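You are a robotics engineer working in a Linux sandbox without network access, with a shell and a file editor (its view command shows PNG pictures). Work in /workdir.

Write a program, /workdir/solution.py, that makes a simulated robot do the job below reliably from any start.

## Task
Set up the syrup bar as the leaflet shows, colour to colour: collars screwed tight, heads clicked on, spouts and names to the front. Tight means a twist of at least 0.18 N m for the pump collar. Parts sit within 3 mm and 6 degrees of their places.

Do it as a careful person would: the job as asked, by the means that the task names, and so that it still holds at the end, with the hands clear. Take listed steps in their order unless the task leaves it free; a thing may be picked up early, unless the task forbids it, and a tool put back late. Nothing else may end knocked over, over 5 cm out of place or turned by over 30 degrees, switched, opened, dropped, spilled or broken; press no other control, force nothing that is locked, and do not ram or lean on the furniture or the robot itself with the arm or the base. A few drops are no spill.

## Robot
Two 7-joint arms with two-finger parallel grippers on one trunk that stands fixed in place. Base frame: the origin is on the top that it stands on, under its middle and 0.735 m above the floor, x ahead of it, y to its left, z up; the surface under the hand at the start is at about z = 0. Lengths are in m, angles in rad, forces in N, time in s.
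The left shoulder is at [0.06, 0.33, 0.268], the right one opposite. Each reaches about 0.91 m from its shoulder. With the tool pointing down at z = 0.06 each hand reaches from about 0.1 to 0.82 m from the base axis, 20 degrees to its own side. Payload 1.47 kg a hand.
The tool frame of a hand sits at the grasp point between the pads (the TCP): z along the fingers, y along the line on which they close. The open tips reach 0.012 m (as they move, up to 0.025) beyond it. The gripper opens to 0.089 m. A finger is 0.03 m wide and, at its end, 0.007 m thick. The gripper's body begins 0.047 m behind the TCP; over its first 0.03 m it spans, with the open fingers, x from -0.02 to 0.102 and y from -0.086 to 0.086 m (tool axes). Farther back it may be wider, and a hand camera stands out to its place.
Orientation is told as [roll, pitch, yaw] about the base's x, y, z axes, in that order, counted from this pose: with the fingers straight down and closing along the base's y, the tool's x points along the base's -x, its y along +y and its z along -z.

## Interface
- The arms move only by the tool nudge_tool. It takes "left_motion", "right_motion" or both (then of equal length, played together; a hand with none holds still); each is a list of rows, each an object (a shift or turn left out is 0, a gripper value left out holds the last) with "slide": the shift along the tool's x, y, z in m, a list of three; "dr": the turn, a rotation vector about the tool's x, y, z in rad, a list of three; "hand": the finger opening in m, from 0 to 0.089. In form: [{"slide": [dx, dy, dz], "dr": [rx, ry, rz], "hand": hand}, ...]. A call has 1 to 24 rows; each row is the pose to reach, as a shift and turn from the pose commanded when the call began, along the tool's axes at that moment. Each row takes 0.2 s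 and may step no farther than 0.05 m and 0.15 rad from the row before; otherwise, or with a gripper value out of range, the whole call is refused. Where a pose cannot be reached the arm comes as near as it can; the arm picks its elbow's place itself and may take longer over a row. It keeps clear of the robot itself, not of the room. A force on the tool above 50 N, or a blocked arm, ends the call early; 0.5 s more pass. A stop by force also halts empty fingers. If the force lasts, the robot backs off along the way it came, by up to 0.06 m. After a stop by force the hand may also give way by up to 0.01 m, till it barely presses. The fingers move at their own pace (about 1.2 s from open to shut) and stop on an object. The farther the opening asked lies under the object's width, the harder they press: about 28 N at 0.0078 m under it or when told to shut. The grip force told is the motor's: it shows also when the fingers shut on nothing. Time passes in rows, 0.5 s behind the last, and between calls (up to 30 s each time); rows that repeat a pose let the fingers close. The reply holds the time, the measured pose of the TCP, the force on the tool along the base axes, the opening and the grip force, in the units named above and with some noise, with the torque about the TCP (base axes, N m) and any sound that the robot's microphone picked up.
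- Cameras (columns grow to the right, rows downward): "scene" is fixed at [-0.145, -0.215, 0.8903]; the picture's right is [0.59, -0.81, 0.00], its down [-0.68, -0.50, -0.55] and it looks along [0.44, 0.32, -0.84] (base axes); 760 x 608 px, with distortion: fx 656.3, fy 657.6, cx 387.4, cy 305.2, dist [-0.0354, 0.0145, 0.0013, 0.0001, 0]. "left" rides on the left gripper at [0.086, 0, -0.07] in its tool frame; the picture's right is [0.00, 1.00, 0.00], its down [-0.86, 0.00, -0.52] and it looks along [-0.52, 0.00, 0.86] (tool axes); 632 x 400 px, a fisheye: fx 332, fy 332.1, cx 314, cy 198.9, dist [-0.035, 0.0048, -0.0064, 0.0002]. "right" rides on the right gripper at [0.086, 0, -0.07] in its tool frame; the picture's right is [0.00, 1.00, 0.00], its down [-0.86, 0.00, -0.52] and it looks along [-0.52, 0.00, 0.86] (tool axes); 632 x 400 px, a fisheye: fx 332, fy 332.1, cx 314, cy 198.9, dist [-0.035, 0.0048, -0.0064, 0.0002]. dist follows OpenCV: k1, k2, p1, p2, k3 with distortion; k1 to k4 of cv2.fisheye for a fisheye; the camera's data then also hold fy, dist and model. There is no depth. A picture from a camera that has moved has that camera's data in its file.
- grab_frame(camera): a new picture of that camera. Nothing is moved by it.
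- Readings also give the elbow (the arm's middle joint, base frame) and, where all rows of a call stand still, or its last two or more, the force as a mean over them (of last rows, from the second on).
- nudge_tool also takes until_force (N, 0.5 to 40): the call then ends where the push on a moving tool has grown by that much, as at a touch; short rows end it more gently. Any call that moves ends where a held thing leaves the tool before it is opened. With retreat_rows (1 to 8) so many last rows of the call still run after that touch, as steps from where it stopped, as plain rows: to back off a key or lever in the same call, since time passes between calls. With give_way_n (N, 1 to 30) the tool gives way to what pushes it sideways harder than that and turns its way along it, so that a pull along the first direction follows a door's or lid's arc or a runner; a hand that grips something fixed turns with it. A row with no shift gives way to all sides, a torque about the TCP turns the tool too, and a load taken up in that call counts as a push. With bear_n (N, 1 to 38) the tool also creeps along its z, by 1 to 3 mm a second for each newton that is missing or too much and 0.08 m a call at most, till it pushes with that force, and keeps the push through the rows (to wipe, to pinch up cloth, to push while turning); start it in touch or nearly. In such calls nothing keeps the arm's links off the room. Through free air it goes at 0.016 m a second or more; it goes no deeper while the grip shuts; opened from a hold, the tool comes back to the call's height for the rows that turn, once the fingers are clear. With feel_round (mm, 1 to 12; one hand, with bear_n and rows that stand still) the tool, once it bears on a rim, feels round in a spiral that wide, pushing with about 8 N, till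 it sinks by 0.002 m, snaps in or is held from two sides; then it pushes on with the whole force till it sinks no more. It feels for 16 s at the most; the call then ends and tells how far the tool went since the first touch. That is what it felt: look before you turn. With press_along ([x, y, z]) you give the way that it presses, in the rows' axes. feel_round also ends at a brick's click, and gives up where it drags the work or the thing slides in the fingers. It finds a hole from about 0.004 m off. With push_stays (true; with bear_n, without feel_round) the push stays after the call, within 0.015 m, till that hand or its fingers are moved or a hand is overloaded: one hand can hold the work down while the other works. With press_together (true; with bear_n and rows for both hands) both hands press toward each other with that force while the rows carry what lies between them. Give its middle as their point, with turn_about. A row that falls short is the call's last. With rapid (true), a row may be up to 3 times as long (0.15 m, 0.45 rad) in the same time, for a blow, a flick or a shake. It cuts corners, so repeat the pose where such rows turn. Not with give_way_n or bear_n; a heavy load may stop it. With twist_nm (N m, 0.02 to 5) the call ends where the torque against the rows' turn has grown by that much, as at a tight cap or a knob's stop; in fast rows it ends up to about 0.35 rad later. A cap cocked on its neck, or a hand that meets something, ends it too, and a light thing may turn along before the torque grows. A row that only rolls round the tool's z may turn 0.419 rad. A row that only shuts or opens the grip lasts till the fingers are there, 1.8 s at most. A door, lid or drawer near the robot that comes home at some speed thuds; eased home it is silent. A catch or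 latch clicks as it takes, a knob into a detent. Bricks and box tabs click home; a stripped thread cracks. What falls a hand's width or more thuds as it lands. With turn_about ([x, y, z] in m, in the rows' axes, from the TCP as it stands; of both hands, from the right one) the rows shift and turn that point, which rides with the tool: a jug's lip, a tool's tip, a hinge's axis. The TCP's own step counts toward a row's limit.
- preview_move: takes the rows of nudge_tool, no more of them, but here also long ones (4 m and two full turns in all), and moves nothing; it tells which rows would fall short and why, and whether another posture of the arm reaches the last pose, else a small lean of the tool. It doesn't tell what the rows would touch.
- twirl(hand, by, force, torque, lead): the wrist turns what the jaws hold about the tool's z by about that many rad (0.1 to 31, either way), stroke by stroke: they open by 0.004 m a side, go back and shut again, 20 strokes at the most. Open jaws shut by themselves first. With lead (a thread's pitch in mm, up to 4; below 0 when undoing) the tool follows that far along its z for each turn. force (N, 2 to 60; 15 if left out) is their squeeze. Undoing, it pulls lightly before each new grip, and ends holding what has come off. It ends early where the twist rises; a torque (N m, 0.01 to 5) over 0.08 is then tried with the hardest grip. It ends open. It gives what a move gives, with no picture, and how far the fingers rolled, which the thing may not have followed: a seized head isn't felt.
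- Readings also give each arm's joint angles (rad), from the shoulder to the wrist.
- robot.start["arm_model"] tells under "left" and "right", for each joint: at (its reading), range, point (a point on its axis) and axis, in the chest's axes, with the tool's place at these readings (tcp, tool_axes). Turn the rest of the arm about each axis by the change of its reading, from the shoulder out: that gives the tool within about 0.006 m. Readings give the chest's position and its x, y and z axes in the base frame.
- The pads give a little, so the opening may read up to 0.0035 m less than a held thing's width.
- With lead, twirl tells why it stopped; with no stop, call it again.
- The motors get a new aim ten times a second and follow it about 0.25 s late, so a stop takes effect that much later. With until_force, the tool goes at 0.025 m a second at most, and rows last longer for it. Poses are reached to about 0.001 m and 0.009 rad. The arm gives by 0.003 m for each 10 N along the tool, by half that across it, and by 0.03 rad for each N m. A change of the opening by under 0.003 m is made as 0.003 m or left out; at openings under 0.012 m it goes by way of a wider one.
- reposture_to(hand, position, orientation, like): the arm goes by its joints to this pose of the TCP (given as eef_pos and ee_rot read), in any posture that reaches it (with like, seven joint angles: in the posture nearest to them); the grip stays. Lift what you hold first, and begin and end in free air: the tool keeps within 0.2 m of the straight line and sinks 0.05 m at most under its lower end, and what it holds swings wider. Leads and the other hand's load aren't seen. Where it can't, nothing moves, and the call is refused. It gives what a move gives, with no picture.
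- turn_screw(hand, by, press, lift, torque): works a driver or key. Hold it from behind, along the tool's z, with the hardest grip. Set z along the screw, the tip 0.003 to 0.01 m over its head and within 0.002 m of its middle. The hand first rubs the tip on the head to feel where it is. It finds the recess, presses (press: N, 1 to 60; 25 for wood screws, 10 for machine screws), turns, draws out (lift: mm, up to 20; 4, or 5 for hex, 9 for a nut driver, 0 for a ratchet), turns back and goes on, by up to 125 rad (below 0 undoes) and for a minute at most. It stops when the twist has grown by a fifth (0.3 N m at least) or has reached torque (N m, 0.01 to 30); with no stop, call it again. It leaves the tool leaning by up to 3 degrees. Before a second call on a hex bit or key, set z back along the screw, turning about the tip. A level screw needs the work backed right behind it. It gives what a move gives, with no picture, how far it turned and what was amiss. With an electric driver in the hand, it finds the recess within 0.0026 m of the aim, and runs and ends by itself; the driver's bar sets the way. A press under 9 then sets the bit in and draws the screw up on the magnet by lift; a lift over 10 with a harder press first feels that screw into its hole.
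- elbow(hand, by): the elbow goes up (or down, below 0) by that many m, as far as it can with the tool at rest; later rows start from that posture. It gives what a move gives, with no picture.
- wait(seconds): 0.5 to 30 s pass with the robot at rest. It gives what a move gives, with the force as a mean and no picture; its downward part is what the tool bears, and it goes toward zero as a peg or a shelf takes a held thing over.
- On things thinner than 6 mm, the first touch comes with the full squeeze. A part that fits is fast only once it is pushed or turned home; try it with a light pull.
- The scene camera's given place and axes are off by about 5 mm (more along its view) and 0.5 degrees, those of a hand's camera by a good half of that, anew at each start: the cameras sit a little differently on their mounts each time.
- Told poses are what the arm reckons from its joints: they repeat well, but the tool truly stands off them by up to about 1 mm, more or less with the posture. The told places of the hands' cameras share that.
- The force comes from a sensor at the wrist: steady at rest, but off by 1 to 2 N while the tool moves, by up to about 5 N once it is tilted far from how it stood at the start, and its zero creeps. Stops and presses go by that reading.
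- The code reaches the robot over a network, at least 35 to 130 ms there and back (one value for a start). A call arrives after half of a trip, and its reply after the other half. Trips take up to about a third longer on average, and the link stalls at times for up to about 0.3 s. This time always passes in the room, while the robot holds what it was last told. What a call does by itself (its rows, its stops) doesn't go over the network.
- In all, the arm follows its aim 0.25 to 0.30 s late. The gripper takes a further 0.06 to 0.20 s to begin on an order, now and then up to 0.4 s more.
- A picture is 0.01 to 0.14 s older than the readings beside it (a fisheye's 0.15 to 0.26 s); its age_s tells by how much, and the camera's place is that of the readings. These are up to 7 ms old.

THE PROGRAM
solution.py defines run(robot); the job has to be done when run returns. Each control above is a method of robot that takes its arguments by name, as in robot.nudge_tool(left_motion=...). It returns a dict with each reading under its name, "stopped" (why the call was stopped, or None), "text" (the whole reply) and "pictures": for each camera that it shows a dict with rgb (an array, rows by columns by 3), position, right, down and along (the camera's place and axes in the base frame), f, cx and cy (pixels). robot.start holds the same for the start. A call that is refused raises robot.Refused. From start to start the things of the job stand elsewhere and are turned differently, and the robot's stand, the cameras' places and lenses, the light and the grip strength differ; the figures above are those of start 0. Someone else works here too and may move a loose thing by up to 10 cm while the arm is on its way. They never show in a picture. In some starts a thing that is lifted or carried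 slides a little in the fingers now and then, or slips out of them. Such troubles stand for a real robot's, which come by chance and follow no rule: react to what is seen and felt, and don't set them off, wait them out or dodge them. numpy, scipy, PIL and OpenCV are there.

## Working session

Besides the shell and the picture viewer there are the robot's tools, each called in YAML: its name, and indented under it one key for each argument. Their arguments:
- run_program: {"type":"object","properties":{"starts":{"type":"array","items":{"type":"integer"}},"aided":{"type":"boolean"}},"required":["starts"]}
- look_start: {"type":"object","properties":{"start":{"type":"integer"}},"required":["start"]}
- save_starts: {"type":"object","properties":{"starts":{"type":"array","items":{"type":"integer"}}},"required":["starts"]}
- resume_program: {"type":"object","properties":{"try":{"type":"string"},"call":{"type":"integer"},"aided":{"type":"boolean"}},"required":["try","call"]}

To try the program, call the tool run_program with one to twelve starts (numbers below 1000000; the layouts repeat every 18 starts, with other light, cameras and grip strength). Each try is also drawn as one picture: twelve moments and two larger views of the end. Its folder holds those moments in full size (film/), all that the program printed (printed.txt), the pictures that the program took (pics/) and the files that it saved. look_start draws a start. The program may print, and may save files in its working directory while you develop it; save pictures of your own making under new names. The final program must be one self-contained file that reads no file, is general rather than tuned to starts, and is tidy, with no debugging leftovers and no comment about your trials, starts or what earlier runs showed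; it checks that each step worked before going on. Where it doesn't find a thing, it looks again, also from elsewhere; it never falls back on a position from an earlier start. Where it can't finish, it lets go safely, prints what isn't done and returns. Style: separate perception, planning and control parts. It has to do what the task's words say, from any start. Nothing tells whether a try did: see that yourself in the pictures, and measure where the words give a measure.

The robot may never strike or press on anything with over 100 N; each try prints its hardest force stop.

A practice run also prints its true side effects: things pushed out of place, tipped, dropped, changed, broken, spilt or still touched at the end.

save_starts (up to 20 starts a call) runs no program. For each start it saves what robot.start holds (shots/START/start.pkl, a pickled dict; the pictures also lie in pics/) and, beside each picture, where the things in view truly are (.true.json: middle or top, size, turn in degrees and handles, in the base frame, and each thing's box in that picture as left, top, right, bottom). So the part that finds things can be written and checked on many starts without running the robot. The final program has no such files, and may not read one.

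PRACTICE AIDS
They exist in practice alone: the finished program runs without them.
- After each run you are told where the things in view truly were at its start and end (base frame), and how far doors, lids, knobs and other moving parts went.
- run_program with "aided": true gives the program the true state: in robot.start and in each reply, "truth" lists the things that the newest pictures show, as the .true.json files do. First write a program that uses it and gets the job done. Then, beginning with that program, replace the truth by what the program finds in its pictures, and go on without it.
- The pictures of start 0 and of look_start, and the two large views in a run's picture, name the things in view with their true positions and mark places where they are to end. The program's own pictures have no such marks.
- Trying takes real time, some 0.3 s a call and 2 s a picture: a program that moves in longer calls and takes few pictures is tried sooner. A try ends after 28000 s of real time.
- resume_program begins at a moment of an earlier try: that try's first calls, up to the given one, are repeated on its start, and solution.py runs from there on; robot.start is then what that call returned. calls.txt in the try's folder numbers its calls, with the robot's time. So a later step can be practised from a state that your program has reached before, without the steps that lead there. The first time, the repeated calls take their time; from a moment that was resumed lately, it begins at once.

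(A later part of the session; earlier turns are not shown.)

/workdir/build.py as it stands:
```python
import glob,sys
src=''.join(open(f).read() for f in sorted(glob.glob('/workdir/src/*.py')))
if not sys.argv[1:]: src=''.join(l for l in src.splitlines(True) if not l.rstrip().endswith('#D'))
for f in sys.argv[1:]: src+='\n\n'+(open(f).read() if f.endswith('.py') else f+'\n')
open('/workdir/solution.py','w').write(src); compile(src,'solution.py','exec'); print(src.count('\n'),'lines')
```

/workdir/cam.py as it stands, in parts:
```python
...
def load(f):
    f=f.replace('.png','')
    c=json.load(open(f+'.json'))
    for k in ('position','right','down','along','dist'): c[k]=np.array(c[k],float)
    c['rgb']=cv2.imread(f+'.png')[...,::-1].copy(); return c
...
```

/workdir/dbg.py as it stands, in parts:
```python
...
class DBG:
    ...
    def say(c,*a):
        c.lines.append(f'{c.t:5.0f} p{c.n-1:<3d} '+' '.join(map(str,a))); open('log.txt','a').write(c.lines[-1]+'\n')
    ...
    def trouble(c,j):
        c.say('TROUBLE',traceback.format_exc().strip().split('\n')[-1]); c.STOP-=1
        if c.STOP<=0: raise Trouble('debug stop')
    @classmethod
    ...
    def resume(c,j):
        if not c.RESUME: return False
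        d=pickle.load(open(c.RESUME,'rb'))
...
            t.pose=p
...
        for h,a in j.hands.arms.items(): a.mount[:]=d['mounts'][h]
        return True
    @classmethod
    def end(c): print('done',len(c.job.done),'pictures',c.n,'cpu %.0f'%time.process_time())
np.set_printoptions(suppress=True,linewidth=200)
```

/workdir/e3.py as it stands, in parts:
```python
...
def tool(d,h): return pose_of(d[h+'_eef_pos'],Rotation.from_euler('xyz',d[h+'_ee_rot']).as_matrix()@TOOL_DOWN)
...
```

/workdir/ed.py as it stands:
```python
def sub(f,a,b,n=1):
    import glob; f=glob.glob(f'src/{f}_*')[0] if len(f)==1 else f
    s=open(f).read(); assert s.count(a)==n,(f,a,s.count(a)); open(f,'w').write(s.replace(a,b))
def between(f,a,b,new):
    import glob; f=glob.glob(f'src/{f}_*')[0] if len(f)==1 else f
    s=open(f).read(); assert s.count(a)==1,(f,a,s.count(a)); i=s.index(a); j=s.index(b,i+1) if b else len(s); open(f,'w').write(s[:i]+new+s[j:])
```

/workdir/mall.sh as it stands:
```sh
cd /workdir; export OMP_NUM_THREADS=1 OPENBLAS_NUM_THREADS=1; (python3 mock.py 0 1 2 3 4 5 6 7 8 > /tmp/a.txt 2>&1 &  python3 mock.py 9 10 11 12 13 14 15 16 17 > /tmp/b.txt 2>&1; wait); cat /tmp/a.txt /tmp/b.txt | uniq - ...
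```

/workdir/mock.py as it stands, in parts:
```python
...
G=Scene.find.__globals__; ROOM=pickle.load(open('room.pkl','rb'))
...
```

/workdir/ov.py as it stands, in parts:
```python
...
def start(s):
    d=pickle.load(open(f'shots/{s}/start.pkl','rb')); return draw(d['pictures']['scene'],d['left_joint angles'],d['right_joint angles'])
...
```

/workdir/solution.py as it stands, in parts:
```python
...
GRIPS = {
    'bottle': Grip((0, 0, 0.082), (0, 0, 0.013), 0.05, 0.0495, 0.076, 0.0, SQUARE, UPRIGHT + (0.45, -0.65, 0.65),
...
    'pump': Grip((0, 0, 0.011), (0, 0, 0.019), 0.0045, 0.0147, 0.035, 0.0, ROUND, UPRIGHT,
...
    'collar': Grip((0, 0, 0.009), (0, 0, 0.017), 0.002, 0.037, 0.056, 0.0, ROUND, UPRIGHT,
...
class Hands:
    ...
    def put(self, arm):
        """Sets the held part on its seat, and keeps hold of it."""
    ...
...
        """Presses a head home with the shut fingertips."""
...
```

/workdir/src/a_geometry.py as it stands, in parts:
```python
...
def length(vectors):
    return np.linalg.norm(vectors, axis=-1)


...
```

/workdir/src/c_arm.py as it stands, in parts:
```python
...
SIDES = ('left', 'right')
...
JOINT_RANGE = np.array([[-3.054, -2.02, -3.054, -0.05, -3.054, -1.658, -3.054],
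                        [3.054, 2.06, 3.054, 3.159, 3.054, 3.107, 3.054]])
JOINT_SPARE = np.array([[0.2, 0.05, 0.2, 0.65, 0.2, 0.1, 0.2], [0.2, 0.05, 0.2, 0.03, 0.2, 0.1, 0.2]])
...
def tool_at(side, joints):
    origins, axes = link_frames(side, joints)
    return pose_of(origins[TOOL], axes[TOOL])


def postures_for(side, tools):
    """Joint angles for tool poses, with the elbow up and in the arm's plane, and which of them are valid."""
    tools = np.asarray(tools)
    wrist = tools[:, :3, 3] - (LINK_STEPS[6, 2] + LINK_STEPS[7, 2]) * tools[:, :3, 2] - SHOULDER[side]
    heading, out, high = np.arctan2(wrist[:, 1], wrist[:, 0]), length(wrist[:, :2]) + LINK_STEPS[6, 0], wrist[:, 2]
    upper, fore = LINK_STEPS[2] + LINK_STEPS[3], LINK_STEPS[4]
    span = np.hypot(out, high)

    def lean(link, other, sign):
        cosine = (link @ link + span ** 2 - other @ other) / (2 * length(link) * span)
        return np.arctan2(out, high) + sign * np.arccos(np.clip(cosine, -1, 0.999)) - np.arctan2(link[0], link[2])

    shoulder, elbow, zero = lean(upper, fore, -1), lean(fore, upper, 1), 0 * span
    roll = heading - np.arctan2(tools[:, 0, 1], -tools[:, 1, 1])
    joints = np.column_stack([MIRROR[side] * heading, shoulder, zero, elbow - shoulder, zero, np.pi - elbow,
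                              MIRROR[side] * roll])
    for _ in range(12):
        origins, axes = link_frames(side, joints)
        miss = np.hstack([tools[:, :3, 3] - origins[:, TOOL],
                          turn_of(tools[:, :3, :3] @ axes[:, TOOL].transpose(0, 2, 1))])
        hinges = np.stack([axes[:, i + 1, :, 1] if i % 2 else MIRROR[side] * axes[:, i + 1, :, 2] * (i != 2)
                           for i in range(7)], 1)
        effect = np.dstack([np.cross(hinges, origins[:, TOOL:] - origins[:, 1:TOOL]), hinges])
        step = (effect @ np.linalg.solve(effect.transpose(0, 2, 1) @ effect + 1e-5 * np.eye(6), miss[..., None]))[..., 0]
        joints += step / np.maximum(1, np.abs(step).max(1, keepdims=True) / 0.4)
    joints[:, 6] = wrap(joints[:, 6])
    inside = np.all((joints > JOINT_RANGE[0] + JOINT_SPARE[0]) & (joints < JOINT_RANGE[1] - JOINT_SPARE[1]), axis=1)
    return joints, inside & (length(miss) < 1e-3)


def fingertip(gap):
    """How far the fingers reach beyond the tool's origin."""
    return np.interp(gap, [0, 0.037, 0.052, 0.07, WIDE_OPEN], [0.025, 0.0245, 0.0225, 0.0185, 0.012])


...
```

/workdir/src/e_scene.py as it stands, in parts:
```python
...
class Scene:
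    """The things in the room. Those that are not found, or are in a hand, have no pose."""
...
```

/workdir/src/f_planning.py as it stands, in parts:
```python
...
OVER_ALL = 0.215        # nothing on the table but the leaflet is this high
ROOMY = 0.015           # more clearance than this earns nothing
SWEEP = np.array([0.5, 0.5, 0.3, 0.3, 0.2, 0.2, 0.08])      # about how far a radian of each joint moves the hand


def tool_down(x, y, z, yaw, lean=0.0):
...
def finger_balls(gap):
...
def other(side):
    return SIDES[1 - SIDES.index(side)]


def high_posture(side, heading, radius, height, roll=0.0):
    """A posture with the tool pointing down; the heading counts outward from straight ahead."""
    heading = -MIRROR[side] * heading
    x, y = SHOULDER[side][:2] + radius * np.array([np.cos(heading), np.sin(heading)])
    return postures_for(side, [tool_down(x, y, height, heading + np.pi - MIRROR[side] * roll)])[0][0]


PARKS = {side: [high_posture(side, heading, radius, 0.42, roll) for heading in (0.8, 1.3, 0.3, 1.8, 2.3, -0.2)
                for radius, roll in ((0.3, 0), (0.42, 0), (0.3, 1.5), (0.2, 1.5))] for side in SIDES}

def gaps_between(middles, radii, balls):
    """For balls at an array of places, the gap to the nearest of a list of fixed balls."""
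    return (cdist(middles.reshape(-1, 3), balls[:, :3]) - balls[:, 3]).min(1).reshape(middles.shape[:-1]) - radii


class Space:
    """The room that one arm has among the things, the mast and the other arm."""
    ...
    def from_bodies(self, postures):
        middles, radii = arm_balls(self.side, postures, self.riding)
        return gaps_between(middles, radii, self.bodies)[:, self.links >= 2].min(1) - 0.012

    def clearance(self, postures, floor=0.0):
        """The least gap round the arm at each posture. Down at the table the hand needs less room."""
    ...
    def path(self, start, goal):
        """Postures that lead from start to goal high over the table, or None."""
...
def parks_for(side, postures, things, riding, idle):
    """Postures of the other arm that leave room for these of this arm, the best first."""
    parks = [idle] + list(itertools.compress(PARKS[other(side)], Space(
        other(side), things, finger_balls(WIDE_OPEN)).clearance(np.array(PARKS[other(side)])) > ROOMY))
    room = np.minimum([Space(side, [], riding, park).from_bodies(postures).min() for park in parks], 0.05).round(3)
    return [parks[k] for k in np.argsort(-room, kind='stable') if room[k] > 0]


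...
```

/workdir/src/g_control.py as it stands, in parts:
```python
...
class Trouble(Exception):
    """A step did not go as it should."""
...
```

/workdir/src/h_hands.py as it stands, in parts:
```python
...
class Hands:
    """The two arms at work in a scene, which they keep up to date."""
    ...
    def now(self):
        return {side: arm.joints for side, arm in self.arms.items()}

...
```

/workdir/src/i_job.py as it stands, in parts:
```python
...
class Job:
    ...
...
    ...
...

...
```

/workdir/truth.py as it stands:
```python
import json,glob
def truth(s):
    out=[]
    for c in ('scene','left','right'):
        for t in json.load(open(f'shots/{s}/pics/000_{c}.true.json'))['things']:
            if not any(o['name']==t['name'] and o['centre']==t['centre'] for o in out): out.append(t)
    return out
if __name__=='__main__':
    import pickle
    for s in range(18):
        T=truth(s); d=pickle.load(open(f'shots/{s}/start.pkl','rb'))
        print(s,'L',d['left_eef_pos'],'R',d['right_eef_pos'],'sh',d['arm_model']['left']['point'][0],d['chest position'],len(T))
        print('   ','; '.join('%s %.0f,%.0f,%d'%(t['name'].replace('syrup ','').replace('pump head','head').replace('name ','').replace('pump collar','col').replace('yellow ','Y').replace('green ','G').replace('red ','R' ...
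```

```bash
        in_hand = self.scene.locate_held(hold.part, hold.in_hand, arm.pose, views)
        if in_hand is None:
            hold.misses += 1
            raise Trouble(f'the {hold.part} is not seen in the fingers')
        hold.in_hand, agreement = self.scene.track_held(hold.part, in_hand, arm.pose, views[-1])
        hold.agreement, hold.in_doubt = min(agreement, 0.85 * hold.agreement), False

    # ---- handling

    def take(self, transfer, beside=()):
        """Closes a hand on a thing, looking at it, and at the things beside it, again on the way down."""
        thing, grasp, arm = transfer.thing, transfer.grasp, self.arms[transfer.pick.side]
        grip, views = GRIPS[thing.kind], []
        body = [thing, *beside] if thing in self.scene.loose else []
        if abs(arm.gap - grip.opening) > 0.003:
            arm.rise()
            arm.grip(grip.opening)
        self.travel(arm, transfer.pick.postures)
        top = np.vstack([solid.corners for solid in thing.solids])[:, 2].max()
        for height, step, force in ((top - grasp[2, 3] + fingertip(grip.opening) + 0.015, 0.02, GUARD), (0, 0.003, 5)):
            self.inspect(arm, body, views)
            if not reaches([thing.pose @ grasp], self.scene.others(thing), finger_balls(grip.opening), sides=[arm.side]):
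                raise Trouble(f'there is no room for the hand at the {thing}')
            arm.go(raised(thing.pose @ grasp, height), step=step, until_force=force)
        self.inspect(arm, body, views)
        if apart(arm.pose, thing.pose @ grasp) > 0.004:
            raise Trouble(f'the {thing} is not between the fingers')
        arm.grip(grip.squeeze)
        DBG.note('took', thing, arm)  #D
        if not arm.grips(thing):
            raise Trouble(f'the fingers did not close on the {thing}')
        return arm

    def pick(self, transfer):
        part, arm = transfer.thing, self.take(transfer)
        in_hand = gripped(part.kind, inverse(arm.pose) @ part.pose, transfer.grasp)
        arm.hold = Hold(part, in_hand, (transfer.pick.postures, arm.pose))
        self.scene.lose(part)
        arm.go(raised(arm.pose, 0.03), step=0.006)
        arm.rise()
        DBG.picked(arm)  #D
        return arm

    def put_back(self, arm):
        """Sets the held part down where it was taken from."""
        postures, tool = arm.hold.way_back
        self.travel(arm, postures)
        arm.go(raised(tool, arm.pose[2, 3] - tool[2, 3]))
        if not arm.move(raised(tool, 0.025), step=0.01, until_force=5):
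            arm.move(raised(tool, -0.004), step=0.002, until_force=4)
        arm.release(arm.hold.part)

    def put(self, arm):
        """Sets the held part on its seat, and keeps hold of it."""
        scene, hold, part, views = self.scene, arm.hold, arm.hold.part, []
        grip, supports = GRIPS[part.kind], scene.supports(part)
        if hold.in_doubt:
            self.show(arm)
        way = plan_put(part, hold.in_hand, scene.seat(part), scene.things, arm.side, self.now())
        if way is None:
            hold.misses += 1
            raise Trouble(f'the {part} cannot be brought to its place as it is held')

        def aim_at(forward=0, sideways=0, yaw=0):
            tool = scene.seat(part) @ flat_pose(0, 0, grip.fits[way.choice] + yaw) @ inverse(hold.in_hand)
            return shifted(tool, level_axes(tool)[:, :2] @ (forward, sideways))

        self.travel(arm, way.postures)
        self.inspect(arm, supports, views)
        arm.go(raised(aim_at(), grip.entry + 0.008), step=0.02, until_force=GUARD)
        for offset in AIMS[:None if hold.misses else 4]:
            self.inspect(arm, supports, views[:1])
            if self.lower(arm, aim_at(*offset)):
                part.pose = raised(scene.seat(part) @ flat_pose(0, 0, grip.fits[way.choice]), grip.proud)
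                return
        hold.misses, hold.in_doubt = hold.misses + 1, True
        raise Trouble(f'the {part} does not go in')

    def lower(self, arm, aim):
        """One try at a seat; tells whether the held part went in. If not, the hand is above the seat again."""
        part, borne = arm.hold.part, arm.force[2]
        grip = GRIPS[part.kind]
        arm.go(raised(aim, grip.entry + 0.004), step=0.002)
        DBG.note('over', part, arm)  #D
        stopped = grip.entry > 0.04 and arm.move(raised(aim, 0.03), step=0.004, until_force=grip.force)
        stopped = stopped or arm.move(raised(aim, -0.005 - 0.0006 * grip.force), step=0.0015, until_force=grip.force)
        DBG.note(f'down {(arm.pose - aim)[2, 3] * 1000:.1f} {bool(stopped)}', part, arm)  #D
        if not arm.grips(part):
            raise Trouble(f'the {part} has left the fingers')
        reached = arm.pose
        if stopped and reached[2, 3] - aim[2, 3] < grip.proud + grip.spare:
            return True
        arm.go(raised(reached, aim[2, 3] + grip.entry + 0.008 - reached[2, 3]), step=0.01)
        if part.kind in ('pump', 'collar', 'head') and borne - arm.rest()[2] > BOTTLE_WEIGHT:
            DBG.note('STUCK', part, arm)  #D
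            arm.move(reached, step=0.002, until_force=grip.force)       # it is on, and has lifted the bottle
            return True
        return False

    def drag(self, transfer, goal, beside=()):
        """Takes hold of a thing and slides or turns it to the goal without lifting it."""
        thing = transfer.thing
        self.travel(self.arms[transfer.pick.side], np.vstack([transfer.put.postures, transfer.pick.postures]))
        start, arm = thing.pose, self.take(transfer, beside)
        in_hand = inverse(arm.pose) @ thing.pose
        arm.move(shifted(goal, (thing.pose - start)[:3, 3]) @ inverse(in_hand), step=0.006, until_force=35)
        moved = arm.pose @ in_hand
        thing.pose = flat_pose(*moved[:2, 3], yaw_of(moved), start[2, 3])
        DBG.note('dragged', thing, arm)  #D
        arm.release(thing)
        return arm

    def tighten(self, collar, arm):
        """Screws a collar down, with the hand that holds it if that holds it well and can turn there."""
        scene = self.scene
        if arm and (apart(arm.pose @ arm.hold.in_hand, collar.pose) > 0.004
                    or not can_twirl(arm.side, arm.joints, scene.others(collar), self.now()[other(arm.side)])):
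            arm.release(collar)
            arm = None
        if arm is None:
            transfer = plan_twirl(collar, scene.things, self.now())
            if transfer is None:
                raise Trouble(f'no hand can turn the {collar}')
            arm = self.take(transfer, scene.supports(collar))
        reply = arm.twirl(by=20, force=20, torque=TWIST, lead=THREAD_PITCH)
        DBG.note(f'twirl {reply["stopped"]} {reply.get("fingers rolled")} {reply.get("heard")}', collar, arm)  #D
        arm.release(collar)
        if 'torque asked' not in str(reply['stopped']):
            raise Trouble(f'the {collar} did not come tight')
        collar.pose = scene.seat(collar)
        return arm

    def click(self, head):
        """Presses a head home with the shut fingertips."""
        way, home = plan_press(self.scene.seat(head), self.scene.others(head), self.now())
        if way is None:
            raise Trouble(f'no hand can press the {head}')
        arm = self.arms[way.side]
        arm.rise()
        arm.grip(0)
        self.travel(arm, way.postures)
        arm.go(raised(home, 0.016), step=0.01, until_force=GUARD)
        idle = arm.rest()
        arm.move(home, step=0.0015, until_force=4)
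        pushed, clicked = np.zeros(3), False
        while not clicked and (arm.force - idle)[2] < 42 and pushed[2] > -0.06:
            step = 0.0002 * (arm.force - idle) * [1, 1, 0] - 0.003 * UP
            reply, above = arm.push(step), arm.pose[2, 3] - home[2, 3]
            pushed += step
            if reply['stopped'] or above < -0.004:
                break
            clicked = 'snap' in str(reply.get('heard')) or above < 0.001 and (arm.force - idle)[2] > 30
            DBG.note(f'press {reply.get("heard")}', head, arm) if clicked else 0  #D
        arm.push(0.012 * UP - pushed)
        arm.grip(0.07)
        if not clicked:
            raise Trouble(f'the {head} did not click')
        head.pose = self.scene.seat(head)
        return arm
E
rm src/h_job.py; cat > src/i_job.py <<'E'


# ======================================================================================
# The job
# ======================================================================================

KINDS = tuple(SEAT_HEIGHTS)     # in the leaflet's order
PLACE_TOLERANCE, SPOUT_TOLERANCE = 0.003, np.radians(4)
MOST_TROUBLES = 40


class Job:
    """The leaflet's steps, each checked and tried again where it went wrong."""

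    def __init__(self, robot):
        self.scene = Scene()
        self.hands = Hands(robot, self.scene)
        self.done, self.clicked, self.troubles = set(), set(), 0

    def pending(self, kinds=KINDS):
        return [part for kind in kinds for part in self.scene.parts[kind].values()
                if part not in self.done or not self.scene.is_seated(part)]

    def persist(self, step, *arguments, tries=12):
        """Does a step, after each trouble anew; tells whether it was done."""
        for _ in range(tries):
            try:
                step(*arguments)
                DBG.snap(self)  #D
                return True
            except Trouble as trouble:
                print(f'Trouble: {trouble}')
                DBG.trouble(self)  #D
                self.troubles += 1
                if self.troubles > MOST_TROUBLES:
                    raise
            with contextlib.suppress(Trouble):
                self.hands.recover()
        return False

    def verify(self, part, view, proud=0.0):
        """Checks that the view shows a part in its place."""
        scene = self.scene
        believed = part.pose
        if not scene.refit([part], [view], ON_ITS_SEAT):
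            scene.lose(part)
            raise Trouble(f'the {part} is not seen in its place')
        error = inverse(raised(scene.seat(part), proud)) @ part.pose
        DBG.say(f'verify {(error[:3, 3] * 1000).round(1)} {np.degrees(wrap(yaw_of(error), np.pi / 2)):.1f}', part)  #D
        part.pose = pose_of(believed[:3, 3], part.pose[:3, :3])
        if part.kind == 'bottle':
            scene.refit([part], [view])
        if part.kind == 'head' and abs(yaw_of(error)) > SPOUT_TOLERANCE:
            raise Trouble(f'the spout of the {part} is not to the front')
        if length(error[:3, 3]) > PLACE_TOLERANCE + proud:
            raise Trouble(f'the {part} does not sit well')

    def fit_head(self, head, arm):
        """Lets go of a head on its stem, or else turns its spout to the front; then clicks it on."""
        scene, hands = self.scene, self.hands
        if arm:
            arm.release(head)
        else:
            goal = pose_of(head.pose[:3, 3], scene.seat(head)[:3, :3])
            transfer = plan_transfer(head, goal, scene.things, hands.now())
            if transfer is None:
                raise Trouble(f'no hand can turn the {head}')
            arm = hands.drag(transfer, goal)
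        if head not in self.clicked:
            self.verify(head, hands.look(arm), GRIPS['head'].proud)
            arm = hands.click(head)
            self.clicked.add(head)
        return arm

    def fetch(self, parts):
        """Picks up the handiest of the parts."""
        scene, hands = self.scene, self.hands
        transfers = [plan_transfer(part, scene.seat(part), scene.things, hands.now())
                     for part in parts if part.pose is not None]
        if not any(transfers):
            scene.lose(*parts)
            raise Trouble('out of sight or reach: ' + names(parts))
        transfer = min(filter(None, transfers), key=lambda transfer: transfer.price)
        self.done.discard(transfer.thing)
        self.clicked.discard(transfer.thing)
        return hands.pick(transfer)

    def advance(self, kinds):
        """Brings the next part to its place and fastens it."""
        scene, hands = self.scene, self.hands
        arm = hands.busy()
        if arm and arm.hold.misses >= (5 if arm.hold.part.kind in scene.stands else 2):
            hands.put_back(arm)
            arm = None
        hands.search()
        pending = self.pending(kinds)
        if not pending:
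            return
        parts = [part for part in pending if part.kind == pending[0].kind]
        if scene.caddy.pose is None or arm and arm.hold.part not in parts:
            if arm:
                hands.put_back(arm)
            raise Trouble('the work so far is not as it was')
        seated = [part for part in parts if scene.is_seated(part) and part.kind in ('collar', 'head')]
        if not arm and not seated:
            arm = self.fetch(parts)
        part = arm.hold.part if arm else seated[0]
        if arm:
            hands.put(arm)
        if part.kind == 'collar':
            arm = hands.tighten(part, arm)
        elif part.kind == 'head':
            arm = self.fit_head(part, arm)
        else:
            arm.release(part)
        self.verify(part, hands.look(arm))
        self.done.add(part)

    def assemble(self, kinds):
        while self.pending(kinds):
            if not self.persist(self.advance, kinds):
                raise Trouble('the next part could not be fitted')

    def shift(self, thing, plan):
        """Slides the caddy or the rack as plan(things, postures) says, if it says so."""
        self.hands.search()
        slide = thing.pose is not None and plan(self.scene, self.hands.now())
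        if slide:
            self.hands.drag(*slide)
            if thing is self.scene.caddy:
                self.scene.lose(thing)

    def look_over(self):
        """Looks at the whole bar; what is amiss becomes pending again."""
        scene, views = self.scene, []
        x, y, _ = carry(scene.caddy.pose, (0, -0.04, 0))
        for turn, side in itertools.product((0, 0.6, -0.6, 1.4, -1.4, np.pi), SIDES):
            views = views or self.hands.look_from(side, x, y, 0.29, yaw_of(scene.caddy.pose) - np.pi / 2 + turn)
        for view in views:
            scene.lose(*scene.gone([part for part in self.done if part.pose is not None], view))
            for head in filter(scene.is_seated, scene.parts['head'].values()):
                scene.refit([head], [view])
                if abs(yaw_of(inverse(scene.caddy.pose) @ head.pose)) > 1.2 * SPOUT_TOLERANCE:
                    self.done.discard(head)

    def work(self):
        scene = self.scene
        if not DBG.resume(self):  #D
          self.persist(self.hands.survey, tries=3), self.persist(self.shift, scene.caddy, plan_caddy_slide, tries=4)  #D
        """  #D
        self.persist(self.hands.survey, tries=3)
        self.persist(self.shift, scene.caddy, plan_caddy_slide, tries=4)
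        """  #D
        self.assemble(KINDS[:-1])
        rack_home = scene.rack.pose
        self.persist(self.shift, scene.rack, plan_rack_slide, tries=3)
        try:
            self.assemble(KINDS)
            self.persist(self.look_over, tries=2)
            self.assemble(KINDS)
        finally:
            self.let_go()
            if not self.persist(self.shift, scene.rack, functools.partial(plan_rack_return, rack_home), tries=3):
                print('Not done: the rack is not back in its place')

    def let_go(self):
        """Ends with the hands empty and clear of everything."""
        for _ in range(3):
            with contextlib.suppress(Trouble):
                self.hands.recover()
                if not self.hands.busy():
                    return
                self.hands.put_back(self.hands.busy())


def run(robot):
    job = Job(robot)
    DBG.job = job  #D
    try:
        job.work()
    except Trouble as trouble:
        print(f'Giving up: {trouble}')
    job.let_go()
    print('Not done: ' + names(job.pending()) if job.pending() else 'The syrup bar is set up.')
    DBG.end()  #D
E
cat > x.py <<'E'
from ed import *
sub('a',"import itertools\n","import contextlib\nimport functools\nimport itertools\n")
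sub('a',"""def angle_between""","""def level_axes(tool):
    \"\"\"Axes with z up, y along the tool's closing line and x towards its camera.\"\"\"
    across = unit(-tool[:3, 1] * [1, 1, 0])
    return np.column_stack([np.cross(across, UP), across, UP])


def angle_between""")
sub('b',"def obstacles_of","""def names(things):
    return ', '.join(map(str, things))


def obstacles_of""")
between('e',"    def lose(","    def missing",'''    def others(self, thing):
        return [each for each in self.things if each is not thing]

    def supports(self, part):
        return [self.parts[kind][part.colour] for kind in BENEATH[part.kind]] or [self.caddy]

    def seat(self, part):
        """Where a part belongs: squared to the caddy, and in line with the parts beneath it."""
        seat, beneath = seat_of(part.kind, part.colour, self.caddy.pose), self.supports(part)[0]
        if beneath is not self.caddy:
            seat[:2, 3] = beneath.pose[:2, 3]
        return seat

    def is_seated(self, thing):
        return (thing.kind in SEAT_HEIGHTS and thing.pose is not None and self.caddy.pose is not None
                and apart(thing.pose, seat_of(thing.kind, thing.colour, self.caddy.pose)) < 0.012)

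    def lose(self, *things):
        """Forgets where things are; with the caddy, also where the parts in it are."""
        if self.caddy in things:
            things += tuple(filter(self.is_seated, self.loose))
        for thing in things:
            if thing.pose is not None:
                self.last_seen[thing], thing.pose = thing.pose, None

''')
sub('e','''        """Looks for a thing where it was last seen and all over the table."""
''','''        """Looks for a thing all over the table, where it was last seen and where it belongs."""
''')
sub('e','''        self.lose(thing)
        spots = list(guesses(thing, views, self.things, RESTS[thing.kind], self.free_cells()))
        best = 0.0, None
        for poses in spots + ([[self.last_seen[thing]]] if thing in self.last_seen else []):
''','''        thing.pose, best = None, (0.0, None)
        spots = list(guesses(thing, views, self.things, RESTS[thing.kind], self.free_cells()))
        if thing in self.last_seen:
            spots.append([self.last_seen[thing]])
            if self.caddy.pose is not None:
                spots.append([seat_of(thing.kind, thing.colour, self.caddy.pose)])
        for poses in spots:
''')
sub('e',"    def refit(self, body, views, slack=NEARLY_KNOWN):","    def refit(self, body, views, slack=None):")
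sub('e',"""        before = [thing.pose for thing in body]
        adjust(body""","""        before = [thing.pose for thing in body]
        slack = slack or (IN_ITS_ROW if body[0].kind == 'card' else NEARLY_KNOWN)
        adjust(body""")
between('e',"HELD_FAST =","RECOGNISED,","""HELD_FAST = (0.0006, 0.0005, 0.0005, 0, 0, 0)
SLIPPED = (0.003, 0.0005, 0.003, 0.005, 0.1, 0)
TWISTING = {'head': 0.05, 'card': 0.01}     # how far these may turn between the pads unnoticed
""")
between('e',"    def fit_in_hand",None,'''    def fit_held(self, part, tool, views, slack, twisting):
        pads = pose_of(carry(tool, GRIPS[part.kind].pad), level_axes(tool))
        slack = slack[:5] + (twisting * TWISTING.get(part.kind, 0),)
        adjust([part], views, self.things, slack, reaches=(4, 3, 2, 2), pivot=pads)

    def track_held(self, load, in_hand, tool, view):
        """A held part's refined pose in the tool's frame, and the share of its outline that the hand's view confirms."""
        part = Thing(load.kind, load.colour, tool @ in_hand, held=True)
        self.fit_held(part, tool, [view], HELD_FAST, 1)
        outline = Outline(part, part.pose, view, scenery_for(part, view, self.things))
        ends = np.abs(outline.normals[:, 0]) < 0.85       # the edges along the fingers stay when it slips
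        agreement = 0.0
        if ends.any():
            miss, clear = outline.edges(3)
            agreement = np.mean(((np.abs(miss) < 1.8) & (clear > 0.3))[ends])
        DBG.fit([part], [view], [agreement], [0], 'held')  #D
        view.robot_solids = view.robot_solids + part.placed()
        return inverse(tool) @ part.pose, agreement

    def locate_held(self, load, in_hand, tool, views):
        """The pose in the tool's frame of a part that may have slid, swung and twisted between the pads, or None."""
        part = Thing(load.kind, load.colour, held=True)
        pads = pose_of(carry(tool, GRIPS[part.kind].pad), level_axes(tool))
        slips = [pads @ pose_of(turn=(0, swing, twist)) @ inverse(pads) @ tool @ in_hand
                 for swing in np.linspace(-0.6, 0.6, 21)
                 for twist in (np.linspace(-0.3, 0.3, 5) if part.kind in TWISTING else [0])]
        part.pose = best_match(part, views, self.things, slips, 0.02, pads[:3, [0, 2]].T)[1]
        if part.pose is None:
            return None
        for _ in range(2):
            self.fit_held(part, tool, views, SLIPPED, 5)
        DBG.fit([part], views, *[support(part, [view], self.things)[:1] for view in (views[0], views[-1])], 'shown')  #D
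        return inverse(tool) @ part.pose if support(part, views, self.things)[0] > STILL_THERE else None
''')
between('d',"        if thing.held:","        self.whole","")
sub('b',"self.kind, self.colour, self.pose, self.held = kind, colour, pose, held","self.kind, self.colour, self.pose = kind, colour, pose")
sub('b',"PITCH = {","""BENEATH = {'bottle': (), 'pump': ('bottle',), 'collar': ('pump', 'bottle'), 'head': ('pump', 'collar', 'bottle'),
           'card': ()}
PITCH = {""")
between('f',"    entry: float","OVER_ALL",'''    entry: float = 0.0  # height above its seat at which it may first touch
    force: float = 0.0  # with which it is set on its seat
    proud: float = 0.0  # how far above its seat it rests until it is fastened
    spare: float = 0.0  # how much higher still it may be let go


ROUND = tuple(np.arange(12) * np.pi / 6)
SQUARE = ROUND[::3]
ACROSS = (np.pi / 2, -np.pi / 2)
ABOUT_ACROSS = tuple(np.outer((1, 0.8, 1.2), ACROSS).flat)
UPRIGHT = (0, -0.25, 0.25, -0.45)
GRIPS = {
    'bottle': Grip((0, 0, 0.082), (0, 0, 0.013), 0.05, 0.0495, 0.076, 0.0, SQUARE, UPRIGHT + (0.45, -0.65, 0.65),
                   SQUARE, entry=0.026, force=6, spare=0.012),
    'pump': Grip((0, 0, 0.011), (0, 0, 0.019), 0.0045, 0.0147, 0.035, 0.0, ROUND, UPRIGHT,
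                 ROUND, entry=0.108, force=5, spare=0.012),
    'collar': Grip((0, 0, 0.009), (0, 0, 0.017), 0.002, 0.037, 0.056, 0.0, ROUND, UPRIGHT,
                   ROUND, entry=0.057, force=4, proud=0.006, spare=0.006),
    'head': Grip((0, 0, 0.021), (0, 0, 0.007), 0.003, 0.0255, 0.045, 0.0, ABOUT_ACROSS, UPRIGHT,
                 (0,), entry=0.013, force=11, proud=0.006, spare=0.0025),
    'card': Grip((0, 0, 0.038), (-0.006, 0, 0.0155), 0.02, 0.052, 0.064, 0.048, ACROSS[:1],
                 (-0.55, -0.47, -0.65, -0.4, -0.8), (0,), entry=0.016, force=4, spare=0.008),
    'caddy': Grip((0.04, POCKET_Y, 0.028), (0, 0, 0.017), 0.018, 0.028, 0.05, 0.0, ACROSS, UPRIGHT[:1], (0,)),
    'rack': Grip((0, 0, 0.116), (0, 0, 0.006), 0.09, 0.044, 0.066, 0.0, (0, np.pi), UPRIGHT, (0,)),
}
''')
sub('f',"def with_rolls(",'''def plan_put(part, in_hand, seat, things, side, now):
    """The way to bring a held part to its seat, its choice being one of the yaws that fit; or None."""
    grip = GRIPS[part.kind]
    fingers, loads = finger_balls(grip.opening), [load_balls(part, in_hand)] * len(grip.fits)
    ways = reaches([seat @ flat_pose(0, 0, fit) @ inverse(in_hand) for fit in grip.fits], things, fingers, loads, [side])
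    return next((way for way in ways if has_room(way, things, fingers, now)), None)


def plan_press(seat, things, now):
    """The way to press a head on to this seat with shut fingers, or None; and the tool's pose once it is home."""
    tools, fingers = [seat @ tool_down(0, 0, HEAD_TOP + fingertip(0), yaw) for yaw in ROUND], finger_balls(0)
    way = min((way for way in reaches(tools, things, fingers) if has_room(way, things, fingers, now)),
              key=lambda way: way.price + 0.2 * np.abs(way.postures[0] - now[way.side]).max(), default=None)
    return way, way and tools[way.choice]


def with_rolls(''')
open(__import__('glob').glob('src/f_*')[0],'a').write('''

def plan_caddy_slide(scene, now):
    """A small slide of the empty caddy, if its card slots are hard to reach where it stands."""
    fixed = [thing for thing in scene.fixtures if thing is not scene.rack]
    return plan_slide(scene.caddy, scene.things, now, lambda pose: card_price(pose, fixed, now),
                      2.6, (0, 0.04), (0, -0.25, 0.25, -0.45, 0.45))


def plan_rack_slide(scene, now):
    """A slide of the empty rack, if it stands in the way of the hand that brings the cards."""
    fixed = [thing for thing in scene.fixtures if thing is not scene.rack]
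    return plan_slide(scene.rack, scene.things, now,
                      lambda pose: card_price(scene.caddy.pose, fixed + [Thing('rack', None, pose)], now),
                      1.8, (0.04, 0.08, 0.12), (0,))


def plan_rack_return(home, scene, now):
    transfer = apart(scene.rack.pose, home) > 0.02 and plan_transfer(scene.rack, home, scene.things, now)
    return transfer and (transfer, home)
''')
# ---- debug + mock
s=open('dbg.py').read()
s=s.replace("a.load.kind,a.load.colour,a.in_hand","a.hold.part.kind,a.hold.part.colour,a.hold.in_hand").replace("str(a.load)","str(a.hold.part)").replace("a.load","a.hold").replace("c.job.arms","c.job.hands.arms")
s=s.replace("open('views.pkl','ab')","open(f'views{c.n//40:02d}.pkl','ab')")
s=s.replace("seated=[t in j.seated for t in T],","").replace("for h,a in j.arms.items()","for h,a in j.hands.arms.items()")
s=s.replace("""for t,p,s,k in zip(j.scene.things,d['poses'],d['seated'],d['done']):""","for t,p,k in zip(j.scene.things,d['poses'],d['done']):").replace("            if s: j.seated.add(t)\n","").replace("if k: j.done.add(t)","if k: j.done.add(t); j.clicked.add(t)")
s=s.replace("    last={}; RESUME=None","""    @classmethod
    def found(c,t):
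        if t.pose is not None: c.say('found',t,np.round(t.score,2),(t.pose[:3,3]*1000).round(1),f'{np.degrees(tilt_of(t.pose)):.0f}',c.true_of(t,t.pose))
    @classmethod
    def picked(c,arm): pass
    last={}; RESUME=None""")
open('dbg.py','w').write(s)
s=open('mock.py').read()
s=s.replace("s.job.arms","s.job.hands.arms").replace("arm.load and arm.load.kind in SEAT_HEIGHTS","arm.hold").replace("s.job.seat(arm.load)","s.job.scene.seat(arm.hold.part)").replace("arm.in_hand","arm.hold.in_hand").replace("arm.load","arm.hold.part")
s=s.replace("S.place_stands()","S.place_stand('pump'); S.place_stand('card')").replace("truth(j.n)","truth(j.robot.n)").replace("j.n=n","r.n=n").replace("Job.survey=survey; Job.look=look","Hands.survey=survey; Hands.look=look")
s=s.replace("Scene.fit_in_hand=lambda s,l,ih,*a:ih; Scene.find=lambda *a,**k:None","""Scene.track_held=lambda s,l,ih,*a:(ih,1); Scene.locate_held=lambda s,l,ih,*a:ih; Scene.find=lambda s,t,*a:setattr(t,'pose',s.last_seen[t])
drag=Hands.drag
def drag2(s,tr,goal,*a): print(s.robot.n,'drag',tr.thing,round(apart(goal,tr.thing.pose),3),round(angle_between(goal,tr.thing.pose),2)); return drag(s,tr,goal,*a)
Hands.drag=drag2""")
open('mock.py','w').write(s)
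sub('dv.py',"""    out=[]; f=open(glob.glob(f'runs/{d}*')[0]+'/views.pkl','rb')
    while True:
        try: r=pickle.load(f)
        except EOFError: break
        out.append(r)
""","""    out=[]
    for name in sorted(glob.glob(glob.glob(f'runs/{d}*')[0]+'/views*.pkl')):
        f=open(name,'rb')
        while True:
            try: r=pickle.load(f)
            except EOFError: break
            out.append(r)
""")
E
python3 x.py && python3 build.py && bash mall.sh | grep -v "is set up"
```

```text
1817 lines
      1 Traceback (most recent call last):
      1   File "/workdir/mock.py", line 61, in <module>
      1     G['run'](r); print(n,'done',len(j.done),'time %.0f calls %d looks %d cpu %.0f'%(r.t,r.calls,r.looks,time.process_time()-t0),r.warn[:4],flush=True)
      1     ~~~~~~~~^^^
      1   File "/workdir/src/i_job.py", line 180, in run
      1     job.work()
      1     ~~~~~~~~^^
      1   File "/workdir/src/i_job.py", line 149, in work
      1     self.persist(self.hands.survey, tries=3), self.persist(self.shift, scene.caddy, plan_caddy_slide, tries=4)  #D
      1     ~~~~~~~~~~~~^^^^^^^^^^^^^^^^^^^^^^^^^^^^
      1   File "/workdir/src/i_job.py", line 28, in persist
      1     step(*arguments)
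      1     ~~~~^^^^^^^^^^^^
      1   File "/workdir/mock.py", line 48, in survey
      1     S.place_stand('pump'); S.place_stand('card'); S.leaflet.pose=ROOM[j.n][0]
      1                                                                       ^^^
      1 AttributeError: 'Hands' object has no attribute 'n'
      1 Traceback (most recent call last):
      1   File "/workdir/mock.py", line 61, in <module>
      1     G['run'](r); print(n,'done',len(j.done),'time %.0f calls %d looks %d cpu %.0f'%(r.t,r.calls,r.looks,time.process_time()-t0),r.warn[:4],flush=True)
      1     ~~~~~~~~^^^
      1   File "/workdir/src/i_job.py", line 180, in run
      1     job.work()
      1     ~~~~~~~~^^
      1   File "/workdir/src/i_job.py", line 149, in work
      1     self.persist(self.hands.survey, tries=3), self.persist(self.shift, scene.caddy, plan_caddy_slide, tries=4)  #D
      1     ~~~~~~~~~~~~^^^^^^^^^^^^^^^^^^^^^^^^^^^^
      1   File "/workdir/src/i_job.py", line 28, in persist
      1     step(*arguments)
      1     ~~~~^^^^^^^^^^^^
      1   File "/workdir/mock.py", line 48, in survey
      1     S.place_stand('pump'); S.place_stand('card'); S.leaflet.pose=ROOM[j.n][0]
      1                                                                       ^^^
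      1 AttributeError: 'Hands' object has no attribute 'n'
```

```bash
cd /workdir && sed -i 's/ROOM\[j.n\]/ROOM[j.robot.n]/g' mock.py && cat > x.py <<'E'
from ed import *
between('i',"        if not DBG.resume(self):  #D","        self.assemble(KINDS[:-1])","""        DBG.resume(self)  #D
        self.persist(self.hands.survey, tries=3)
        self.persist(self.shift, scene.caddy, plan_caddy_slide, tries=4)
""")
sub('dbg.py',"""a.mount[:]=d['mounts'][h]
""","""a.mount[:]=d['mounts'][h]
        j.hands.survey=lambda:None
        if any(d['done']): globals()['plan_caddy_slide']=lambda *a:None
""")
sub('dbg.py',"if c.STOP<=0: raise Trouble('debug stop')","if c.STOP<=0: j.troubles=99")
E
python3 x.py && bash mall.sh | grep -v "is set up"
```

```text
      1 0 drag caddy 0.04 0.0
      1 0 done 15 time 883 calls 396 looks 99 cpu 15 []
      1 1 done 15 time 840 calls 372 looks 97 cpu 12 []
      2 2 drag rack 0.08 0.0
      1 2 done 15 time 878 calls 390 looks 100 cpu 14 []
      1 3 done 15 time 807 calls 363 looks 94 cpu 11 []
      1 4 drag caddy 0.04 0.0
      1 4 done 15 time 848 calls 384 looks 99 cpu 17 []
      1 5 drag caddy 0.04 0.0
      1 5 done 15 time 918 calls 412 looks 99 cpu 18 []
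      1 6 done 15 time 788 calls 355 looks 94 cpu 11 []
      1 7 drag caddy 0.04 0.25
      1 7 drag rack 0.08 0.0
     12 Trouble: the right arm has no clear way
      1 7 drag rack 0.08 0.0
      1 Giving up: the next part could not be fitted
      1 Not done: green card
      1 7 done 14 time 930 calls 439 looks 103 cpu 26 []
      1 8 done 15 time 858 calls 392 looks 100 cpu 13 []
      1 9 done 15 time 861 calls 383 looks 97 cpu 13 []
      2 10 drag rack 0.12 0.0
      1 10 done 15 time 890 calls 401 looks 103 cpu 19 []
      1 11 drag caddy 0.04 0.0
      2 11 drag rack 0.04 0.0
      1 11 done 15 time 940 calls 430 looks 108 cpu 19 []
      1 12 done 15 time 815 calls 368 looks 97 cpu 12 []
      1 13 done 15 time 822 calls 371 looks 97 cpu 12 []
      1 14 drag caddy 0.04 0.45
      1 14 done 15 time 861 calls 388 looks 99 cpu 14 []
      1 15 done 15 time 825 calls 379 looks 100 cpu 12 []
      1 16 done 15 time 813 calls 369 looks 94 cpu 12 []
      1 17 done 15 time 836 calls 376 looks 97 cpu 16 []
```

```bash
cd /workdir && cat > mockx.py <<'E'
pt=G['plan_travel']
def pt2(side,postures,things,riding,now):
    r=pt(side,postures,things,riding,now)
    if r is None:
        idle=other(side); print(side,'now',now[side],'idle',now[idle],'goal',postures[-1],tool_at(side,postures[-1])[:3,3])
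        for park in parks_for(side,postures,things,riding,now[idle]):
            sp=Space(side,things,riding,park)
            print(' park',park,Space(idle,things,finger_balls(.089),now[side]).path(now[idle],park) is not None,sp.clearance(np.array([now[side],postures[-1]]),OVER_ALL-.02)*1000,sp.clearance(np.linspace(now[side],postures[-1],12),OVER_ALL-.02)*1000)
        sys.exit()
    return r
G['plan_travel']=pt2
E
python3 mock.py 7; python3 -c "
from truth import truth
print([(t['name'],t['centre'],t['yaw']) for t in truth(7) if t['name'].split()[-1] in ('caddy','pump')])"
```

```text
7 drag caddy 0.04 0.25
7 drag rack 0.08 0.0
right now [ 0.94 -0.19  0.    2.19 -0.4   0.94 -1.98] idle [ 0.08 -0.92  0.    2.78  0.49  1.32  1.41] goal [ 1.35  0.86  0.    0.6  -0.05  2.08 -0.12] [0.19 0.22 0.28]
 park [ 0.2  -0.15  0.    1.65 -0.    1.64 -0.  ] True [20. 20.] [20.   28.84 35.47 39.98 42.51 43.23 27.65 13.78  9.08 12.01 17.99 20.  ]
7 drag rack 0.08 0.0
[('syrup caddy', [0.232, 0.178, 0.02], -172.0), ('yellow syrup pump', [0.403, 0.315, 0.088], -94.0), ('red syrup pump', [0.412, 0.439, 0.088], -94.0), ('green syrup pump', [0.408, 0.377, 0.088], -94.0)]
```

```bash
cd /workdir && rm mockx.py && cat > x.py <<'E'
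from ed import *
between('f',"    def path(self","def parks_for",'''    def path(self, start, goal):
        """Postures that lead from start to goal high over the table, or None."""
        floor = OVER_ALL - 0.02
        at_ends = self.clearance(np.array([start, goal]), floor).min() - 0.003
        routes = [[goal]]
        for radius, height in ((0.42, 0.42), (0.3, 0.42), (0.2, 0.42), (0.2, 0.32), (0.3, 0.5), (0.16, 0.5),
                               (0.55, 0.38)):
            bent = high_posture(self.side, 0, radius, height) * [0, 1, 1, 1, 1, 1, 0]
            leave, arrive = (bent + end * [1, 0, 0, 0, 0, 0, 1] for end in (start, goal))
            routes += [[(leave + arrive) / 2, goal], [leave, goal], [arrive, goal], [leave, arrive, goal]]
        for needed, route in itertools.product((ROOMY, 0.005), routes):
            legs = list(zip([start] + route, route))
            swept = np.vstack([np.linspace(a, b, 2 + int(np.abs(b - a) @ SWEEP / 0.012)) for a, b in legs])
            if self.clearance(swept, floor).min() >= min(needed, at_ends):
                return [stop for a, b in legs for stop in np.linspace(a, b, 2 + int(np.abs(b - a)[:6].max()))[1:]]
        return None


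''')
E
python3 x.py; cat > mockx.py <<'E'
pick=Hands.pick
def pick2(s,t): a=pick(s,t); a.hold.in_doubt=True; return a
Hands.pick=pick2
def lh(s,l,ih,tool,views):
    if len(views)<2 or abs(tool[0,3]-.28)>.002 or abs(abs(tool[1,3])-.08)>.002: print('bad show',l,len(views),tool[:3,3])
    return ih
Scene.locate_held=lh
E
bash mall.sh | grep -v "is set up\|drag"; rm mockx.py
```

```text
      1 0 done 15 time 1030 calls 507 looks 144 cpu 18 []
      1 1 done 15 time 1023 calls 490 looks 142 cpu 15 []
      1 2 done 15 time 1062 calls 510 looks 145 cpu 18 []
      1 3 done 15 time 988 calls 478 looks 139 cpu 15 []
      1 4 done 15 time 1011 calls 493 looks 144 cpu 20 []
      1 5 done 15 time 1078 calls 517 looks 144 cpu 21 []
      1 6 done 15 time 976 calls 475 looks 139 cpu 15 []
     12 Trouble: the right arm has no clear way
      1 Giving up: the next part could not be fitted
      1 Not done: green card
      1 7 done 14 time 1085 calls 550 looks 148 cpu 37 []
      1 8 done 15 time 1014 calls 497 looks 145 cpu 16 []
      1 9 done 15 time 1019 calls 489 looks 142 cpu 16 []
      1 10 done 15 time 1043 calls 512 looks 148 cpu 29 []
      1 11 done 15 time 1094 calls 540 looks 153 cpu 24 []
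      1 12 done 15 time 1012 calls 490 looks 142 cpu 16 []
      1 13 done 15 time 994 calls 483 looks 142 cpu 16 []
      1 14 done 15 time 1013 calls 493 looks 144 cpu 18 []
      1 15 done 15 time 986 calls 491 looks 145 cpu 16 []
      1 16 done 15 time 990 calls 480 looks 139 cpu 15 []
      1 17 done 15 time 983 calls 487 looks 142 cpu 20 []
```

```bash
cd /workdir && cat > mockx.py <<'E'
pick=Hands.pick
def pick2(s,t): a=pick(s,t); a.hold.in_doubt=True; return a
Hands.pick=pick2
pt=G['plan_travel']
def pt2(side,postures,things,riding,now):
    r=pt(side,postures,things,riding,now)
    if r is None:
        idle=other(side); print(side,'now',now[side],'idle',now[idle],'goal',postures[-1],tool_at(side,postures[-1])[:3,3])
        for park in parks_for(side,postures,things,riding,now[idle]):
            sp=Space(side,things,riding,park)
            print(' park',park,Space(idle,things,finger_balls(.089),now[side]).path(now[idle],park) is not None,sp.clearance(np.array([now[side],postures[-1]]),OVER_ALL-.02)*1000,sp.clearance(np.linspace(now[side],postures[-1],12),OVER_ALL-.02)*1000)
        print([round(Space(side, [], riding, park).from_bodies(postures).min()*1000) for park in PARKS[idle]], Space(idle,things,finger_balls(.089)).clearance(np.array(PARKS[idle]))*1000)
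        sys.exit()
    return r
G['plan_travel']=pt2
E
python3 mock.py 7
```

```text
7 drag caddy 0.04 0.25
7 drag rack 0.08 0.0
right now [ 0.81 -0.13  0.    1.72  0.05  1.95  0.12] idle [ 0.39 -0.85  0.    2.44  0.57  1.33  1.89] goal [ 1.35  0.86  0.    0.6  -0.05  2.08 -0.12] [0.19 0.22 0.28]
 park [ 0.2  -0.15  0.    1.65 -0.    1.64 -0.  ] True [122.09  20.  ] [122.09 123.47  97.98  67.43  41.    22.27  15.79   5.99  -5.05  -0.2   11.32  20.  ]
[-46, -46, -46, -46, -50, -47, -50, -49, -23, -23, -23, -23, -53, -38, -53, -72, -69, -13, -69, -76, -2, 16, -3, -62] [ 152.94   44.26  152.94   96.58   53.28 -134.15   90.44   75.52  175.75  175.01  175.75  132.52   62.47 -121.97   95.13   84.93  170.37   78.99  170.37  132.52  170.33  155.58  170.33  132.52]
7 drag rack 0.08 0.0
```

```bash
cd /workdir && cat > x.py <<'E'
from ed import *
sub('f',"""        for needed, route in""","""        detours = (start + goal) / 2 + DETOURS
        routes += [[via, goal] for via in detours[in_range(detours)] if tool_at(self.side, via)[2, 2] < -0.8]
        for needed, route in""")
sub('f',"""# about how far a radian of each joint moves the hand
""","""# about how far a radian of each joint moves the hand
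DETOURS = np.random.default_rng(0).normal(size=(80, 7)) * [0.4, 0.4, 0, 0.5, 0.2, 0.4, 1.0]
""")
between('c',"    inside = np.all((joints","def fingertip","""    return joints, in_range(joints) & (length(miss) < 1e-3)


def in_range(joints):
    return np.all((joints > JOINT_RANGE[0] + JOINT_SPARE[0]) & (joints < JOINT_RANGE[1] - JOINT_SPARE[1]), axis=1)


""")
between('f',"PARKS = ","def gaps_between","""PARKS = {side: [high_posture(side, heading, *fold) for heading in (0.8, 1.3, 0.3, 1.8, 2.3, 2.8, -0.2)
                for fold in ((0.3, 0.42), (0.42, 0.42), (0.3, 0.42, 1.5), (0.2, 0.42, 1.5), (0.42, 0.55))]
         for side in SIDES}


""")
E
python3 x.py; head -3 mockx.py > m && mv m mockx.py; bash mall.sh | grep -v "is set up\|drag\|done 15"; cat > mockx.py <<'E'
def truth(n,t=truth):
    T=t(n); rng=np.random.default_rng(int(time.time()*1000)%99999); rng.shuffle(T)
    for o in T:
        if 'caddy' in o['name']: o['centre']=list(o['centre']+rng.normal(size=3)*[.004,.004,0]); o['yaw']+=rng.normal()
    return T
E
for i in 1 2; do bash mall.sh | grep -v "is set up\|drag\|done 15"; done; echo end
```

```text
end
```

```bash
cd /workdir && mv mockx.py mockx_jitter.py; cat > exp1.py <<'E'
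DBG.STOP=16
def _picked(arm):
    mode=int(abs(arm.robot.start['left_eef_pos'][0])*1e4+.5)%3
    if not DBG.job.done: DBG.say('MODE',mode)
    if mode==0 and arm.hold.part.colour!='red': arm.hold.in_doubt=True
    if mode==1 and arm.hold.part.kind=='head':
        DBG.heads=getattr(DBG,'heads',0)+1
        if DBG.heads<3:
            g=GRIPS['head']; GRIPS['head']=g._replace(fits=(.17,)); put=Hands.put
            def put2(s,a):
                try: put(s,a)
                finally: GRIPS['head']=g; Hands.put=put
            Hands.put=put2
        if DBG.heads==2:
            G=globals(); tol=SPOUT_TOLERANCE; G['SPOUT_TOLERANCE']=1; click=Hands.click
            def click2(s,h): G['SPOUT_TOLERANCE']=tol; Hands.click=click; return click(s,h)
            Hands.click=click2
DBG.picked=_picked
E
python3 build.py dbg.py exp1.py; python3 -c "
import pickle
print([(s,int(abs(pickle.load(open(f'shots/{s}/start.pkl','rb'))['left_eef_pos'][0])*1e4+.5)%3) for s in range(18)])"; python3 -m pyflakes solution.py 2>&1 | head
```

```text
1950 lines
[(0, 1), (1, 0), (2, 0), (3, 1), (4, 2), (5, 0), (6, 1), (7, 1), (8, 1), (9, 0), (10, 1), (11, 2), (12, 2), (13, 1), (14, 1), (15, 1), (16, 0), (17, 1)]
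python3.13: No module named pyflakes
```

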